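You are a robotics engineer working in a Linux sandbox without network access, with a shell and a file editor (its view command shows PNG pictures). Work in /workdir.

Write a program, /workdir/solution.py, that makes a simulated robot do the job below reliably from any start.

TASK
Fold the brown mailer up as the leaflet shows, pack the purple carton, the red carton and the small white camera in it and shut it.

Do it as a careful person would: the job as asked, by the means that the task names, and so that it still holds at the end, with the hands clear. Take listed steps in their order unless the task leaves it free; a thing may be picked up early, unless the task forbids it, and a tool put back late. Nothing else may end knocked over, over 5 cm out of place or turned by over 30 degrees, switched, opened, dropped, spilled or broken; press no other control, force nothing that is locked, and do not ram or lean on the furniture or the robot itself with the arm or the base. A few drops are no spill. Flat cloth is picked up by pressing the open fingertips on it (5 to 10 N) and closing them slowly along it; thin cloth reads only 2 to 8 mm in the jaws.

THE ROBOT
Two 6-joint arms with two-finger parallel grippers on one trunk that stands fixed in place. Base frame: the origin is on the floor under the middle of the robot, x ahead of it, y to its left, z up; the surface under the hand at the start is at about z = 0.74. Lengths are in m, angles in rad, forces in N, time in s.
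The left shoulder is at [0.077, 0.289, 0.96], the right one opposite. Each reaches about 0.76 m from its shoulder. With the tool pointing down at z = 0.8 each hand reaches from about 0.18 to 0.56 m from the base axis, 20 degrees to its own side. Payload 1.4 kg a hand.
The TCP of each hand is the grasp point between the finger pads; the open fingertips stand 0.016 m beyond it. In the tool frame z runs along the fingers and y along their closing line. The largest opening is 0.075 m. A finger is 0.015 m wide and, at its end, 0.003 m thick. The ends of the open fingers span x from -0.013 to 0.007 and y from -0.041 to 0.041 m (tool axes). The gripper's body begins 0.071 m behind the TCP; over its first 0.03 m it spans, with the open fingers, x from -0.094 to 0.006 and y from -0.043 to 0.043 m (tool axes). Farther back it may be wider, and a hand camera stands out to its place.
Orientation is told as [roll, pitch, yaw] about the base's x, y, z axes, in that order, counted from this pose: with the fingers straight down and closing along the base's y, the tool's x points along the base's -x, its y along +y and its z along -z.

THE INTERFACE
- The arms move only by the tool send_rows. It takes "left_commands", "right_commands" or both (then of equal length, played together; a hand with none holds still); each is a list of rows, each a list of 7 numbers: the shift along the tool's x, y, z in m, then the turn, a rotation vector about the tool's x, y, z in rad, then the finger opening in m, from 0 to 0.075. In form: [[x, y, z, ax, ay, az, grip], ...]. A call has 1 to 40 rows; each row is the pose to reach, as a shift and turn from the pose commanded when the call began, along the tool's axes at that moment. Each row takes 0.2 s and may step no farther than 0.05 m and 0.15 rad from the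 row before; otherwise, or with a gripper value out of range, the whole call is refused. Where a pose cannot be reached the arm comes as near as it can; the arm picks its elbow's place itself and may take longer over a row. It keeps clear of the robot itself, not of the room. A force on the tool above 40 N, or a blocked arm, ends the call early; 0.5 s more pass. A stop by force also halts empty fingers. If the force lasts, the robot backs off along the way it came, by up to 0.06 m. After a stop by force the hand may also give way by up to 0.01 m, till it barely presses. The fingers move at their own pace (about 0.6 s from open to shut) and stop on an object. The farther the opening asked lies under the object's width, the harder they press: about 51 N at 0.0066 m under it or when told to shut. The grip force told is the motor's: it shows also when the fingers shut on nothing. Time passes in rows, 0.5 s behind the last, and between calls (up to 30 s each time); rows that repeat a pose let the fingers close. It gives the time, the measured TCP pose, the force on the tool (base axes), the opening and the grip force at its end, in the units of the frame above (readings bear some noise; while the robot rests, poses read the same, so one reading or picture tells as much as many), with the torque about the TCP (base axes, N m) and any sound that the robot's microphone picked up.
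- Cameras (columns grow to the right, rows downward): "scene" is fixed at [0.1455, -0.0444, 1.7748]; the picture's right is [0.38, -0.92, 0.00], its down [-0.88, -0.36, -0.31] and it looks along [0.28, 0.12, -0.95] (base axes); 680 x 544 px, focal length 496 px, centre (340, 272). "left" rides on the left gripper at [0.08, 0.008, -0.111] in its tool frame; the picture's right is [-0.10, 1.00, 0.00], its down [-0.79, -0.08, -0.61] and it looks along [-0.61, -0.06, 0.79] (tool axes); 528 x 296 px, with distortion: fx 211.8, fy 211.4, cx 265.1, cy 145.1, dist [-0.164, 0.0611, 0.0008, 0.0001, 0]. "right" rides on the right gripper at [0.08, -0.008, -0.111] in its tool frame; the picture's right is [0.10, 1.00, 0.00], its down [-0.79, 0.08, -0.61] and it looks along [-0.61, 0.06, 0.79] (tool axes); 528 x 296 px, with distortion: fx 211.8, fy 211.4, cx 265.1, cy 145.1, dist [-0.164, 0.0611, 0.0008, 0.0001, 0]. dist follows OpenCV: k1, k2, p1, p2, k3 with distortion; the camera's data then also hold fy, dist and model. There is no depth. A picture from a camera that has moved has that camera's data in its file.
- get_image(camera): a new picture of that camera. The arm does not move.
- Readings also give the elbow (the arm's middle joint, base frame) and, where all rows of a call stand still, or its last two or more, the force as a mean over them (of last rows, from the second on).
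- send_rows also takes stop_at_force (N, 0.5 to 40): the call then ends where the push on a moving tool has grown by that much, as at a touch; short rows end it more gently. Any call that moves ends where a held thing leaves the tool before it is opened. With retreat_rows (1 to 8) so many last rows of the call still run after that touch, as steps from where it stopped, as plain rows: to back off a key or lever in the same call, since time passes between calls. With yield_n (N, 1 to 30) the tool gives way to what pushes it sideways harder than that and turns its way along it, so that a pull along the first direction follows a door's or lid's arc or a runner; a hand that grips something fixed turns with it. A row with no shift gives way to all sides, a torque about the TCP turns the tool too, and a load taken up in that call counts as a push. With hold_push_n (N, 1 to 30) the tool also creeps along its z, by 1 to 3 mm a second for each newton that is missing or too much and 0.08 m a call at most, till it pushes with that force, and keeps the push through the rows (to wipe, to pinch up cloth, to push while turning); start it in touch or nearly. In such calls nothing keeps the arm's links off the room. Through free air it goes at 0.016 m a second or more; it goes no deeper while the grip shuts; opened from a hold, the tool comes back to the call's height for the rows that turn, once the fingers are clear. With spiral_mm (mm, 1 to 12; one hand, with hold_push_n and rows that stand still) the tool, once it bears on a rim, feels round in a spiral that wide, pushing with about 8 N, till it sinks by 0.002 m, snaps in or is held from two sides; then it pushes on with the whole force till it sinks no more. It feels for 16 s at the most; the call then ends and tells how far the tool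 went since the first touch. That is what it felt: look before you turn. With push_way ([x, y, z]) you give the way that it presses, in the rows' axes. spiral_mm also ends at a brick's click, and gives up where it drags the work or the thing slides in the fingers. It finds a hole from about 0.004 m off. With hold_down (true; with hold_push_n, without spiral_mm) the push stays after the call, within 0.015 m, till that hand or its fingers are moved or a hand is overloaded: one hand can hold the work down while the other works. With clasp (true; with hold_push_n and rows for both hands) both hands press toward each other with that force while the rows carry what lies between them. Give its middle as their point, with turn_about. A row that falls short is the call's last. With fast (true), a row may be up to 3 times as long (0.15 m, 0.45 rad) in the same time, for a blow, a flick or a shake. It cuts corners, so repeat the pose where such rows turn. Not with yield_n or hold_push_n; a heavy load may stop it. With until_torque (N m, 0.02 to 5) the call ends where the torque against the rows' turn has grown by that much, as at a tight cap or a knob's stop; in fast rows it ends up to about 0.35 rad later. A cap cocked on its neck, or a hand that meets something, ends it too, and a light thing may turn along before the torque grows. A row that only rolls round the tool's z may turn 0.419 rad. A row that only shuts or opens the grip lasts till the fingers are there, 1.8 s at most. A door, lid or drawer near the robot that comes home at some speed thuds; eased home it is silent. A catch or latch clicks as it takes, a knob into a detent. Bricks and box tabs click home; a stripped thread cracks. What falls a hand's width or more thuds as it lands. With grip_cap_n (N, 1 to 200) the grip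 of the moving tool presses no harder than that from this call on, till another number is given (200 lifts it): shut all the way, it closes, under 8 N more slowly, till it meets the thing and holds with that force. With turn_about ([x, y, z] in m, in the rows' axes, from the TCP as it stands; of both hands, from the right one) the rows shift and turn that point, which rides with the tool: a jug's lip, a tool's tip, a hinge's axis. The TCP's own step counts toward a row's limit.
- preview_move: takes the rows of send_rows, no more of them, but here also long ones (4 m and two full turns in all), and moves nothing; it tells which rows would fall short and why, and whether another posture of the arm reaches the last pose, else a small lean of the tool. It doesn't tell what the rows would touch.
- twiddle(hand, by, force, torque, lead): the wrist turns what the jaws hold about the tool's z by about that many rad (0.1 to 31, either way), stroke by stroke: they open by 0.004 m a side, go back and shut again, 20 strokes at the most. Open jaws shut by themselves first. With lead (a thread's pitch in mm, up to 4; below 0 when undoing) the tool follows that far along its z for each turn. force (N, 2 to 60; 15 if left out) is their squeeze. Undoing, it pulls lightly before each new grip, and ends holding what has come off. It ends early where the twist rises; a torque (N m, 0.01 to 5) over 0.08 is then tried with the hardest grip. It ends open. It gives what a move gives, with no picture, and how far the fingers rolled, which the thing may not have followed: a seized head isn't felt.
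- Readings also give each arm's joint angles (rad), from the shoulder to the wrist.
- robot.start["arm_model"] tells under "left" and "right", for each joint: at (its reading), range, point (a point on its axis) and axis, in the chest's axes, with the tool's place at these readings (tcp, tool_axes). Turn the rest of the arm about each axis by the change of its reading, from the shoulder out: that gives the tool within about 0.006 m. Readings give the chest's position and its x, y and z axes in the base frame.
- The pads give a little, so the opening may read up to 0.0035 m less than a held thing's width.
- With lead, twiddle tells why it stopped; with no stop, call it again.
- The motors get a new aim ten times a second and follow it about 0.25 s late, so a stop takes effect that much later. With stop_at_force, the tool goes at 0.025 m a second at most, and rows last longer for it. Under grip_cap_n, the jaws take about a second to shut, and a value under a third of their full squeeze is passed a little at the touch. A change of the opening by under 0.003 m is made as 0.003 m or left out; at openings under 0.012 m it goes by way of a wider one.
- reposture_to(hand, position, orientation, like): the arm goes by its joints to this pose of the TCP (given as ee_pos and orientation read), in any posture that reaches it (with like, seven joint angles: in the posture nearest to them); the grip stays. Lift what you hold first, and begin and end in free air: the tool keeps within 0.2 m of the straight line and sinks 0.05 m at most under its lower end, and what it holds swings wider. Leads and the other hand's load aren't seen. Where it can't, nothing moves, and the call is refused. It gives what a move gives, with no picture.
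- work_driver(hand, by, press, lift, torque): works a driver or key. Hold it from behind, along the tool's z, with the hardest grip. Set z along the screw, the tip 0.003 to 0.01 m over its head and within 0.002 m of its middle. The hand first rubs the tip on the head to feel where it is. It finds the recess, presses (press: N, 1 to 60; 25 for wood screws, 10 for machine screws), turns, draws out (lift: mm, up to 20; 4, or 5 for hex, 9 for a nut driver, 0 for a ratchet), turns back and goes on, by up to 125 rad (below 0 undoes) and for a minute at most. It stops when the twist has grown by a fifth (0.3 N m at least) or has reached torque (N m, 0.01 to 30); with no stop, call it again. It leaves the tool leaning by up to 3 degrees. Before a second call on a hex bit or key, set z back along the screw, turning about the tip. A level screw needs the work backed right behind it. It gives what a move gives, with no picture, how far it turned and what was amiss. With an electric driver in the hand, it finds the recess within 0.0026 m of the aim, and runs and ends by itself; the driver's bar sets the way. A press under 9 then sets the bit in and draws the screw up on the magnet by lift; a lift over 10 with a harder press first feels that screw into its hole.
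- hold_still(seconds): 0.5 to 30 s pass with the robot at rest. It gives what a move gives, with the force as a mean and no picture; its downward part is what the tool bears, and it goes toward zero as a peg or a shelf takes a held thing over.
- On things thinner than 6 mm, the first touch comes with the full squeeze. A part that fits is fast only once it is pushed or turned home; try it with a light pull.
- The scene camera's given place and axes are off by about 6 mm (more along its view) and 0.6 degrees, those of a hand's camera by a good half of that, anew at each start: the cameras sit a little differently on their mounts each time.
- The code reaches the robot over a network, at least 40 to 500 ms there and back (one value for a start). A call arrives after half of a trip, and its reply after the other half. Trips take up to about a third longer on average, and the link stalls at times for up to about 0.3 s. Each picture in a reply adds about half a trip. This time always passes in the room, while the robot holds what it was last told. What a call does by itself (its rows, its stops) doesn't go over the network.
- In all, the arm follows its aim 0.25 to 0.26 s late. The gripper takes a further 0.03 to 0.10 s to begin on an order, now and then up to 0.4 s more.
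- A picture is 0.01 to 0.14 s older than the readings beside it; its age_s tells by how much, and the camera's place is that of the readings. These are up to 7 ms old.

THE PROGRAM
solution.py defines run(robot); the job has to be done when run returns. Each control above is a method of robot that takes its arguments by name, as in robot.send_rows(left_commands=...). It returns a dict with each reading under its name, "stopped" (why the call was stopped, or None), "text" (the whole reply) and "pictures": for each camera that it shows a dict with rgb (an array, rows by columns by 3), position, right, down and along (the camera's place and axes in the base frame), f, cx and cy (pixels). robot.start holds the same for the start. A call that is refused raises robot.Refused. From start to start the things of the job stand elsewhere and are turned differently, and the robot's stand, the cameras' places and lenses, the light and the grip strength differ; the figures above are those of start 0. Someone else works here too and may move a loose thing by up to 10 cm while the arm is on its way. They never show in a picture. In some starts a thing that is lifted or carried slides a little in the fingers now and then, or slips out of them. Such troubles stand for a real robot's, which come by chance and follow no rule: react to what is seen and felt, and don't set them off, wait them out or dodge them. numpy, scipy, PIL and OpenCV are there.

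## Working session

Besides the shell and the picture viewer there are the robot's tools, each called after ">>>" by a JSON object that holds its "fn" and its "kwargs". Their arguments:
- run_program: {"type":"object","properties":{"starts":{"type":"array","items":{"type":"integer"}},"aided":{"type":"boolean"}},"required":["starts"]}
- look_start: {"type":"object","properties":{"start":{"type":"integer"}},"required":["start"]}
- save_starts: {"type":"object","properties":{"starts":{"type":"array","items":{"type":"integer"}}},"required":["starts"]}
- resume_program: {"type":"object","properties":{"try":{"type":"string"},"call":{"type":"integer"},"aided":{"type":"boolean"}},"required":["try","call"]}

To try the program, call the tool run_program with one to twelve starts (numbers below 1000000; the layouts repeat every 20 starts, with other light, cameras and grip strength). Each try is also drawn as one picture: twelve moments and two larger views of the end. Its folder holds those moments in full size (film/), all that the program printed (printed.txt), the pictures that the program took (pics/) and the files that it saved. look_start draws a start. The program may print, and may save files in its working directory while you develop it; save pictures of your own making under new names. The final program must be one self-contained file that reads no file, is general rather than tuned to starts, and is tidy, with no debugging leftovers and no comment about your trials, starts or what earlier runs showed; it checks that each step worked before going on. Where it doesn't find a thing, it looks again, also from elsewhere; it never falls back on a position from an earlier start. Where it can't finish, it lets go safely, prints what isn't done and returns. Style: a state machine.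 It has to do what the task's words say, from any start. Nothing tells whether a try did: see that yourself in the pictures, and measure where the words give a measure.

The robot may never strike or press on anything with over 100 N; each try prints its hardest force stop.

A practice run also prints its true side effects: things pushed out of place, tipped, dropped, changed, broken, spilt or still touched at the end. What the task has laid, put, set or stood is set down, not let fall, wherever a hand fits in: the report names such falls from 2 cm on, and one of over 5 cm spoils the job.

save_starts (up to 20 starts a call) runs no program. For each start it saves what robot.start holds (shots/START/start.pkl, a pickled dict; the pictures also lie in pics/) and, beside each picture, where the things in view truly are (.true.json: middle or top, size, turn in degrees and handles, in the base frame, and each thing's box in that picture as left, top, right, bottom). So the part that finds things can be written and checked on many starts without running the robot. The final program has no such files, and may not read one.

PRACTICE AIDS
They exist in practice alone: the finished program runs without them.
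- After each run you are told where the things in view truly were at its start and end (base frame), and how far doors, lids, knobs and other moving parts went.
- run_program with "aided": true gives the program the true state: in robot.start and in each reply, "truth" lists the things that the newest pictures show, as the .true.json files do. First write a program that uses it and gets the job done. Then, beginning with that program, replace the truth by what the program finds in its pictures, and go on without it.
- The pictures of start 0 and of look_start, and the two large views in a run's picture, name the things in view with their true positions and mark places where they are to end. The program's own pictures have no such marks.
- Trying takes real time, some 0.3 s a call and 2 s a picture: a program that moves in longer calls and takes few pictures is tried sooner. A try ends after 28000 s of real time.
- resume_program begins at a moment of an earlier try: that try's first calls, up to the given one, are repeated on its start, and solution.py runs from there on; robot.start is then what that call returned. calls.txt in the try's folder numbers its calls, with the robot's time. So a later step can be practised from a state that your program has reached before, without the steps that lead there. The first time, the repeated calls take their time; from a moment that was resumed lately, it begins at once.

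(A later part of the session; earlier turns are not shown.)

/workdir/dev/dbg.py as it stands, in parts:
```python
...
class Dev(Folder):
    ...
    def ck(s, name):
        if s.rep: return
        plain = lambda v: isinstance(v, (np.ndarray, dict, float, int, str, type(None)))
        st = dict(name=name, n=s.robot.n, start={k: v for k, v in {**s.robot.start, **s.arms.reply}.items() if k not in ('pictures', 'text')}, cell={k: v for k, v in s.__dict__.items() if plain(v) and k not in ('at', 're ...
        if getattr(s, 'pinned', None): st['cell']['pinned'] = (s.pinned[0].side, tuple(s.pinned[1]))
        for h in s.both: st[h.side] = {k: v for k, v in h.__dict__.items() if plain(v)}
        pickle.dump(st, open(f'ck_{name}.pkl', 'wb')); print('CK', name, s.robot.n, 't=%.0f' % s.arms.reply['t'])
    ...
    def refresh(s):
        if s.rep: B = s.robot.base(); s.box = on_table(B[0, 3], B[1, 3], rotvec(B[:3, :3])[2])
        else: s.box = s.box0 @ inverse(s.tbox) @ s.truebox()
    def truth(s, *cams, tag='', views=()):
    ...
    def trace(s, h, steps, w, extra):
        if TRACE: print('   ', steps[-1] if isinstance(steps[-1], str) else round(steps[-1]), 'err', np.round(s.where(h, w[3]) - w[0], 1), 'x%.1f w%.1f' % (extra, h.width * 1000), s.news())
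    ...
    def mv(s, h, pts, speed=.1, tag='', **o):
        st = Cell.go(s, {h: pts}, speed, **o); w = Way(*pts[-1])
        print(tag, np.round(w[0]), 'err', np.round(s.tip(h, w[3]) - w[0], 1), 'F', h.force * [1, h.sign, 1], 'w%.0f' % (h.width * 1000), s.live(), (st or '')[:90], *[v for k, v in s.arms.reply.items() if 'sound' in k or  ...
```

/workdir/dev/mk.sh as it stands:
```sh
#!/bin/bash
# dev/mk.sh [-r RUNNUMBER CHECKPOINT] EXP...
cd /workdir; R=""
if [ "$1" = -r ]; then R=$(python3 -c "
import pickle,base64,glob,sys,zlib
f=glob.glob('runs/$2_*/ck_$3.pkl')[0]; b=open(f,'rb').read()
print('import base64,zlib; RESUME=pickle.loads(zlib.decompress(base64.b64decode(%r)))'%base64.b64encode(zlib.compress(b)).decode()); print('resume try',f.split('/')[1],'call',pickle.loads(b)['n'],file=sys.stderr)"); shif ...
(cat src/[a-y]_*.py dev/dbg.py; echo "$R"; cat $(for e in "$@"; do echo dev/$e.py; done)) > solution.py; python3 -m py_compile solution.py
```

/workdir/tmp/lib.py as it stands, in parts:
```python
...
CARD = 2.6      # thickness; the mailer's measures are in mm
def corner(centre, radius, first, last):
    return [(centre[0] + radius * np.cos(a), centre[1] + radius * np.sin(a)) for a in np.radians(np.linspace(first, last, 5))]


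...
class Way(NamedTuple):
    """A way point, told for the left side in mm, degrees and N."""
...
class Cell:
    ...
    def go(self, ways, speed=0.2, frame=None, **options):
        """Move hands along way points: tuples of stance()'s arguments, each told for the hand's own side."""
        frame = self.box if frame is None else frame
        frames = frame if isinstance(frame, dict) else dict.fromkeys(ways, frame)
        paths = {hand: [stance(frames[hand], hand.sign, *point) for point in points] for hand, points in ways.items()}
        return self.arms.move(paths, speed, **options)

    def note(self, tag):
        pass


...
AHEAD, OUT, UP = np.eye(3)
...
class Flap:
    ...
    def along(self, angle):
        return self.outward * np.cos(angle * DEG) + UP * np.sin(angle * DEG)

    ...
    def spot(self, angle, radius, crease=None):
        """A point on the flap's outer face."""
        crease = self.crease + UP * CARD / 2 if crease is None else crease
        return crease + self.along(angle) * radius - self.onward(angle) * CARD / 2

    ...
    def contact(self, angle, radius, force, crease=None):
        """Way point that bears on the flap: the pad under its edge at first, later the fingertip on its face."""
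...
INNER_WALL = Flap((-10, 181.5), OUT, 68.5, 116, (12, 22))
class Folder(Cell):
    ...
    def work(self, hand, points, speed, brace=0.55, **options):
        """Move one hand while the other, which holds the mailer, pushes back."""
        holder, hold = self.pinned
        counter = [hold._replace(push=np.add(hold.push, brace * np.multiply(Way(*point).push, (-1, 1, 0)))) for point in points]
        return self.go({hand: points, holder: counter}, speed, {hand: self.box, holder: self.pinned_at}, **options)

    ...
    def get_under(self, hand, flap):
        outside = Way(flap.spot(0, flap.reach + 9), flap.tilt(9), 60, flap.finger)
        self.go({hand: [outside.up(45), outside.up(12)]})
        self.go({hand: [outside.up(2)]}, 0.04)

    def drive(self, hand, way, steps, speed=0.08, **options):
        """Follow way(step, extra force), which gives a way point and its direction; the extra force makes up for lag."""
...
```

>>> {"fn": "resume_program", "kwargs": {"try": "046_start11", "call": 224, "aided": true}}

```text
start 11: the program ran to its end; ended at 328 s after 33 calls; force stops 1, the hardest at 40 N; side effects: mailer left front ear is still touched; mailer left back ear is still touched; mailer right roll is still touched; mailer flap is still touched; picture: runs/051_start11/film.png
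truly, at the start (base frame, m): brown mailer middle [0.369, 0.002, 0.741], turned -92.0 degrees; purple carton middle [0.495, -0.225, 0.748], turned -86.0 degrees; brown mailer inside top [0.373, 0.002, 0.743], turned -92.0 degrees; red carton middle [0.634, -0.232, 0.748], turned -119.0 degrees; small white camera middle [0.483, 0.225, 0.754], turned -85.0 degrees; brown mailer right wall top middle [0.363, -0.176, 0.741], turned to 0.0 degrees (shut 90.0, open 0.0); brown mailer right inner wall middle [0.362, -0.214, 0.741], turned to 0.0 degrees (shut 90.0, open 0.0); brown mailer left front ear middle [0.277, 0.133, 0.741], turned to -0.0 degrees (shut 90.0, open 0.0); brown mailer right outer wall middle [0.364, -0.137, 0.741], turned to 0.0 degrees (shut 90.0, open 0.0); brown mailer left outer wall middle [0.373, 0.141, 0.741], turned to 0.0 degrees (shut 90.0, open 0.0); brown mailer left wall top middle [0.375, 0.18, 0.741], turned to 0.0 degrees (shut 90.0, open 0.0); brown mailer left inner wall middle [0.376, 0.218, 0.741], turned to 0.0 degrees (shut 90.0, open 0.0); brown mailer right front ear middle [0.269, -0.122, 0.741], turned to -0.0 degrees (shut 90.0, open 0.0); brown mailer right back ear middle [0.46, -0.129, 0.741], turned to 0.0 degrees (shut 90.0, open 0.0); brown mailer front wall middle [0.272, 0.005, 0.741], turned to 0.0 degrees (shut 90.0, open 0.0); travel bottle middle [0.495, -0.32, 0.782], turned -115.0 degrees
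truly, at the end (base frame, m): brown mailer middle [0.39, -0.003, 0.741], turned -91.0 degrees; purple carton middle [0.495, -0.225, 0.748], turned -86.0 degrees; red carton middle [0.634, -0.232, 0.748], turned -119.0 degrees; small white camera middle [0.486, 0.224, 0.754], turned -88.0 degrees; brown mailer left front ear middle [0.359, 0.097, 0.775], turned to 90.3 degrees (shut 90.0, open 0.0); brown mailer left back ear middle [0.425, 0.096, 0.775], turned to 90.2 degrees (shut 90.0, open 0.0); brown mailer left outer wall middle [0.393, 0.136, 0.742], turned to 0.2 degrees (shut 90.0, open 0.0); brown mailer right wall top middle [0.389, -0.103, 0.814], turned to 68.4 degrees (shut 90.0, open 0.0); brown mailer right inner wall middle [0.389, -0.065, 0.813], turned to 25.5 degrees (shut 90.0, open 0.0); brown mailer right lid wing middle [0.464, -0.123, 0.871], turned to -1.4 degrees (shut 90.0, open 0.0); brown mailer right back ear middle [0.422, -0.099, 0.775], turned to 99.0 degrees (shut 90.0, open 0.0); brown mailer right outer wall middle [0.389, -0.106, 0.777], turned to 90.0 degrees (shut 90.0, open 0.0); brown mailer left wall top middle [0.393, 0.175, 0.742], turned to -0.1 degrees (shut 90.0, open 0.0); brown mailer lid middle [0.465, -0.004, 0.871], turned to -15.3 degrees (shut 90.0, open 0.0); brown mailer right front ear middle [0.356, -0.101, 0.775], turned to 93.2 degrees (shut 90.0, open 0.0); brown mailer back wall middle [0.451, -0.004, 0.777], turned to 91.3 degrees (shut 90.0, open 0.0)
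truly, parts that move: brown mailer right wall top turns from 90 (shut) to 0 (open) degrees: 0 at the start, 0 to 68.4 on the way, 68.4 at the end; brown mailer right inner wall turns from 90 (shut) to 0 (open) degrees: 0 at the start, 0 to 68.3 on the way, 25.5 at the end; brown mailer left front ear turns from 90 (shut) to 0 (open) degrees: -0 at the start, -0 to 92.7 on the way, 90.3 at the end; brown mailer right outer wall turns from 90 (shut) to 0 (open) degrees: 0 at the start, -1.3 to 90.3 on the way, 90 at the end; brown mailer left outer wall turns from 90 (shut) to 0 (open) degrees: 0 at the start, 0 to 0.9 on the way, 0.2 at the end; brown mailer left wall top turns from 90 (shut) to 0 (open) degrees: 0 at the start, -0.1 to 0 on the way, -0.1 at the end; brown mailer left inner wall turns from 90 (shut) to 0 (open) degrees: 0 at the start, 0 to 14.7 on the way, 14.7 at the end; brown mailer right front ear turns from 90 (shut) to 0 (open) degrees: -0 at the start, -0 to 93.4 on the way, 93.2 at the end
```

```bash
cd /workdir && cut -c1-200 $(ls -d runs/* | tail -1)/out.txt
```

```text
    25 err [-3.  -1.9  0.1] x-0.1 w49.5 rinner=19 lBE=89 top=3 router=2 linner=15 box=0.391,-0.003,-91.0
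    52 err [-1.6 -1.2  0.5] x-0.3 w39.9 rinner=28 top=8 router=14
    78 err [-1.9 -1.  -0.9] x-0.4 w30.3 rinner=30 top=10 router=38
    105 err [-1.6 -0.2 -1.8] x-0.5 w23.4 top=9 router=63
    62 err [ 0.1 -4.1  2.3] x-0.7 w0.0 rinner=17 top=2 router=40
    96 err [0.4 0.6 0.1] x-0.6 w9.3 rinner=24 top=6 router=65
    123 err [-0.3  0.4 -0.6] x-0.6 w24.9 rinner=31 top=10 router=86 rBE=99
CK upright 238 t=310
(85, 100) tip [ -9.8  78.7 103.1] F [-1.4  2.1  2.2] w31.8  [85.6, 15.2, 46.5]
(87, 90) tip [-9.9 76.6 95.3] F [-1.8  1.7  7.8] w34.8  [85.6, 15.7, 56.2]
(86, 80) tip [-10.5  75.9  91.3] F [-3.7  2.8 14.3] w34.5  [85.6, 15.8, 61.3]
(85, 72) tip [-9.3 77.1 87.8] F [-4.6  3.1 19.4] w31.5  [85.6, 17.1, 64.4]
(85, 64) tip [-8.1 80.7 83.9] F [-5.6  4.2 22.9] w26.4  [85.6, 19.2, 68.2]
(85, 54) tip [-7.2 84.  79.4] F [-7.   3.7 25.3] w21.6  [85.8, 25.3, 68.3]
(85, 40) tip [-7.5 80.8 75.6] F [-10.2   4.9  30.3] w21.6  [89.4, 29.3, 62.9]
   ** stopped in row 2 (right hand): the force on the tool passed its limit at 40 N (t {'stopped in row 2 (right hand)': 'the force on the tool passed its limit at 40 N (the readings are from after th
(85, 24) tip [ 5.5 75.7 82. ] F [ 1.9 -0.7  3.4] w21.6 stopped in row 2 (right hand): the force on the tool passed its limit at 40 N (the readings are from after the stop); the commanded pose is now t
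CK die 248 t=319
(88, 22) tip [41.7 79.8 69.7] F [-2.8  4.1 24.7] w16.2  [90.3, 65.6, 27.8]
(91, 22) tip [44.3 80.9 73.5] F [-2.3  4.4 23.3] w13.5  [90.2, 65.7, 27.8]
(94, 22) tip [44.3 83.9 74.2] F [-2.3  3.7 22.7] w11.7  [90.2, 66.0, 27.7]
(97, 22) tip [45.4 87.1 75.4] F [-2.9  3.1 22.5] w8.1  [90.2, 66.2, 27.6]
CK shut 252 t=325
shut    box [0.39, -0.003, 0.741] -91.0 0 
(90, 22) tip [48.1 79.6 76.6] F [-2.8  6.6 21.4] w16.5  [90.0, 68.4, 25.5]
(82, 22) tip [47.  62.1 78. ] F [-1.9  2.4 20.6] w34.5  [90.0, 68.4, 25.5]
```

```bash
cd /workdir
cat > dev/e27.py <<'EOF'
def chain(outer, top, inner, radius):
    flap=INNER_WALL
    return flap.spot(outer+top+inner, radius, np.array([-10, 103.5, CARD / 2]) + 71 * flap.along(outer) + 7 * flap.along(outer + top))
def roll2(self, hand):
    flap = INNER_WALL
    u = flap.crease[0]
    def lift(angle, extra):
        outer = np.interp(angle, (10, 25, 50, 105), (0, 6, 16, 60))
        crease = np.array([u, 103.5, CARD / 2]) + 71 * flap.along(outer) + 7 * flap.along(outer + (angle - outer) / 3)
        return flap.contact(angle, 60, 0.5 + angle / 100 + extra, crease), flap.onward(angle)
    self.get_under(hand, flap)
    self.drive(hand, lift, np.linspace(12, 105, 8))
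    self.work(hand, [lift(angle, -1)[0] for angle in (80, 55)] + [((u, 245, z), (22, 15, 0), 45, 1) for z in (80, 112)], 0.14, grip_cap_n=200)
    self.work(hand, [((u, 243, 112), (22, 22, 0), opening) for opening in (20, 0)] + [((u, 240, 72), (22, 30, 0), 0)], 0.14)
    self.ck('raised')
ROLL=np.array([
 # angle outer top radius lead opening in down
 (45, 28, 1, 54, 33, 0, .5, -.5),
 (62, 42, 2, 54, 33, 0, 1, -.3),
 (80, 56, 4, 48, 36, 0, 1.3, 0),
 (100, 73, 6, 30, 36, 0, 1.6, .3),
 (118, 88, 7, 18, 33, 0, 2.2, .8),
 (135, 90, 15, 18, 27, 0, 4.5, 4),
 (150, 90, 29, 18, 18, 20, 4, 5.5),
 (165, 90, 44, 18, 10, 40, 3, 6.5),
 (190, 90, 68, 18, 5, 40, 1.5, 7),
 (210, 90, 88, 20, 3, 28, 1, 7),
 (225, 90, 95, 25, 2, 25, 0, 7),
 (240, 90, 95, 36, 0, 26, -1, 5),
 (252, 90, 95, 54, 0, 25, -2, 3),
 (270, 90, 80, 54, 0, 10, -3, 3)])
def way(angle, extra=0.0):
    outer, top, radius, lead, opening, inward, down = (np.interp(angle, ROLL[:,0], row) for row in ROLL.T[1:])
    onward=INNER_WALL.onward(min(angle,190))
    tip = chain(outer, top, angle-outer-top, radius) + 3 * OUT * np.interp(angle,(130,180),(1,0))
    return Way(tip, (22, lead, 0), opening, -1, -inward * OUT - down * UP + extra * onward), onward
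def run(robot):
    c=Dev(robot); h,o=c.both; c.truth('left','right'); c.refresh()
    if c.at=='clamp':
        c.go({o:[((-10,160,120),(24,7,0),60,1),((-10,250,80),(15,7,0),60,1)]}); roll2(c,o); c.truth('left','right')
    c.drive(o, way, (45,62,80,90,100,109,118,126,130,135,142,150,157,165,178,190,200,210,218,225)); c.ck('top'); c.note('top')
    if c.tr[o.side+' wall top']['now']<60: return
    for a in (232,240,246,252,257,262,266,270):
        c.work(o,[way(a)[0]],.06,rest=1); c.trace(o,[a],way(a)[0],0)
    c.ck('shut'); c.note('shut')
    for w in (16,34): c.mv(o,[((-10,100,22),(22,0,0),w)],rest=2)
EOF
dev/mk.sh -r 046 clamp e22 e27
```

```text
resume try 046_start11 call 224
```

>>> {"fn": "resume_program", "kwargs": {"try": "046_start11", "call": 224, "aided": true}}

```text
start 11: the program ran to its end; ended at 328 s after 39 calls; force stops 0; side effects: mailer left front ear is still touched; mailer left back ear is still touched; mailer right inner is still touched; mailer flap is still touched; picture: runs/052_start11/film.png
truly, at the start (base frame, m): brown mailer middle [0.369, 0.002, 0.741], turned -92.0 degrees; purple carton middle [0.495, -0.225, 0.748], turned -86.0 degrees; brown mailer inside top [0.373, 0.002, 0.743], turned -92.0 degrees; red carton middle [0.634, -0.232, 0.748], turned -119.0 degrees; small white camera middle [0.483, 0.225, 0.754], turned -85.0 degrees; brown mailer right wall top middle [0.363, -0.176, 0.741], turned to 0.0 degrees (shut 90.0, open 0.0); brown mailer right inner wall middle [0.362, -0.214, 0.741], turned to 0.0 degrees (shut 90.0, open 0.0); brown mailer left front ear middle [0.277, 0.133, 0.741], turned to -0.0 degrees (shut 90.0, open 0.0); brown mailer right outer wall middle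 [0.364, -0.137, 0.741], turned to 0.0 degrees (shut 90.0, open 0.0); brown mailer left outer wall middle [0.373, 0.141, 0.741], turned to 0.0 degrees (shut 90.0, open 0.0); brown mailer left wall top middle [0.375, 0.18, 0.741], turned to 0.0 degrees (shut 90.0, open 0.0); brown mailer left inner wall middle [0.376, 0.218, 0.741], turned to 0.0 degrees (shut 90.0, open 0.0); brown mailer right front ear middle [0.269, -0.122, 0.741], turned to -0.0 degrees (shut 90.0, open 0.0); brown mailer right back ear middle [0.46, -0.129, 0.741], turned to 0.0 degrees (shut 90.0, open 0.0); brown mailer front wall middle [0.272, 0.005, 0.741], turned to 0.0 degrees (shut 90.0, open 0.0); travel bottle middle [0.495, -0.32, 0.782], turned -115.0 degrees
truly, at the end (base frame, m): brown mailer middle [0.391, -0.004, 0.743], turned -91.0 degrees; purple carton middle [0.495, -0.225, 0.748], turned -86.0 degrees; red carton middle [0.634, -0.232, 0.748], turned -119.0 degrees; small white camera middle [0.486, 0.224, 0.754], turned -88.0 degrees; brown mailer right front ear middle [0.356, -0.103, 0.777], turned to 89.5 degrees (shut 90.0, open 0.0); brown mailer right outer wall middle [0.39, -0.107, 0.779], turned to 89.2 degrees (shut 90.0, open 0.0); brown mailer right inner wall middle [0.39, -0.092, 0.784], turned to 105.7 degrees (shut 90.0, open 0.0); brown mailer left front ear middle [0.359, 0.097, 0.775], turned to 89.9 degrees (shut 90.0, open 0.0); brown mailer left outer wall middle [0.392, 0.135, 0.742], turned to 0.6 degrees (shut 90.0, open 0.0); brown mailer left back ear middle [0.425, 0.096, 0.775], turned to 90.0 degrees (shut 90.0, open 0.0); brown mailer right wall top middle [0.39, -0.104, 0.816], turned to 58.7 degrees (shut 90.0, open 0.0); brown mailer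 left wall top middle [0.393, 0.174, 0.742], turned to -0.1 degrees (shut 90.0, open 0.0); brown mailer front wall middle [0.33, -0.003, 0.778], turned to 91.2 degrees (shut 90.0, open 0.0); brown mailer left inner wall middle [0.393, 0.211, 0.75], turned to 14.7 degrees (shut 90.0, open 0.0); brown mailer back wall middle [0.452, -0.004, 0.778], turned to 90.7 degrees (shut 90.0, open 0.0); brown mailer right lid wing middle [0.452, -0.122, 0.875], turned to -1.5 degrees (shut 90.0, open 0.0)
truly, parts that move: brown mailer right wall top turns from 90 (shut) to 0 (open) degrees: 0 at the start, 0 to 66.7 on the way, 58.7 at the end; brown mailer right inner wall turns from 90 (shut) to 0 (open) degrees: 0 at the start, 0 to 113.3 on the way, 105.7 at the end; brown mailer left front ear turns from 90 (shut) to 0 (open) degrees: -0 at the start, -0 to 90.1 on the way, 89.9 at the end; brown mailer right outer wall turns from 90 (shut) to 0 (open) degrees: 0 at the start, -1.3 to 90.5 on the way, 89.2 at the end; brown mailer left outer wall turns from 90 (shut) to 0 (open) degrees: 0 at the start, 0 to 0.9 on the way, 0.6 at the end; brown mailer left wall top turns from 90 (shut) to 0 (open) degrees: 0 at the start, -0.1 to 0 on the way, -0.1 at the end; brown mailer left inner wall turns from 90 (shut) to 0 (open) degrees: 0 at the start, 0 to 14.7 on the way, 14.7 at the end; brown mailer right front ear turns from 90 (shut) to 0 (open) degrees: -0 at the start, -0 to 96.5 on the way, 89.5 at the end
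```

```bash
cd /workdir && cut -c1-200 $(ls -d runs/* | tail -1)/out.txt
```

```text
    25 err [-3.2 -1.9 -0.2] x-0.1 w49.5 rinner=19 lBE=89 top=3 router=2 linner=15 box=0.391,-0.003,-91.0
    52 err [-2.3 -0.7 -0.3] x-0.2 w39.9 rinner=29 top=9 router=14
    78 err [-1.4 -1.2 -0.5] x-0.3 w30.3 rinner=30 top=10 router=38
    105 err [-1.4 -0.5 -1.7] x-0.4 w23.4 rinner=29 top=9 router=64
CK raised 235 t=305
    box [0.391, -0.003, 0.743] -91.0 1 rinner wall=16 rwall top=1 router wall=27
    62 err [-0.4 -3.6  2.2] x-0.6 w0.0 rinner=17 top=2 router=43
    90 err [-0.1 -1.2 -0.1] x-0.8 w0.0 rinner=22 top=5 router=63 rBE=99
    109 err [-1.  -1.1 -1.5] x-1.0 w0.0 rinner=21 router=82
    126 err [-0.7 -1.1 -0.3] x-1.2 w0.0 rinner=25 top=8 router=90 rW=-3
    135 err [-1.4 -0.2 -1.3] x-1.4 w0.0 rinner=33 top=14 box=0.39,-0.003,-91.0
    150 err [-1.2  0.4 -1.4] x-1.5 w19.8 top=29 rinner=38 rFE=96 rW=-4
    165 err [-0.6 -0.4  1.7] x-1.3 w39.3 top=38 rinner=41
    190 err [-0.7  1.7  4.8] x-0.6 w39.3 top=51 rinner=45 rW=-2
    210 err [-1.3  2.1 13. ] x1.3 w27.9 top=58 rinner=38 rFE=93
    225 err [-4.   3.1 -6.5] x0.2 w25.2 top=67 rinner=89 lFE=90 rFE=95 lBE=90 rBE=96 front=91
CK top 247 t=317
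top    box [0.39, -0.003, 0.741] -91.0 0 rinner wall=91
    232 err [ -9.4   4.2 -13.1] x0.0 w25.2 rFE=93 rinner=95 top=66 back=91
    240 err [ -9.6   6.3 -10.8] x0.0 w25.2 rinner=100
    246 err [-11.8  10.3 -12.9] x0.0 w25.2 rFE=90 rinner=106
    252 err [-12.3  12.5 -10. ] x0.0 w25.2 rinner=110
    257 err [-11.8  12.   -9.8] x0.0 w21.3 rinner=113 top=67
    262 err [-12.4   9.2  -9.5] x0.0 w16.5 box=0.39,-0.004,-91.0
    266 err [-12.2   5.4  -8.8] x0.0 w13.8 
    270 err [-11.6   1.8  -8. ] x0.0 w9.9 box=0.391,-0.004,-91.0
CK shut 258 t=325
shut    box [0.391, -0.004, 0.742] -91.0 0 
 [-10 100  22] err [-6.6 -1.  -2.5] F [-0.2 -0.1 -1.8] w16 rFE=90 router=90 rinner=112 lFE=90 lBE=90 rwall top=63 front=91 linner=15 back=91 rlid wing=-2 box [0.391, -0.004, 0.743] -91.0 t1 
 [-10 100  22] err [-4.4 -2.9 -1. ] F [-0.6 -0.1 -1.3] w34 rFE=90 router=89 rinner=106 lFE=90 lBE=90 rwall top=59 front=91 linner=15 back=91 rlid wing=-2 box [0.391, -0.004, 0.743] -91.0 t1 
```

```bash
cd /workdir && wc -l src/*.py dev/e22.py dev/e27.py dev/dbg.py
```

```text
  111 src/a_base.py
  140 src/b_arms.py
   57 src/c_model.py
  195 src/d_calib.py
   82 src/e_cell.py
  300 src/f_steps.py
   51 dev/e22.py
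   46 dev/e27.py
   92 dev/dbg.py
 1074 total
```

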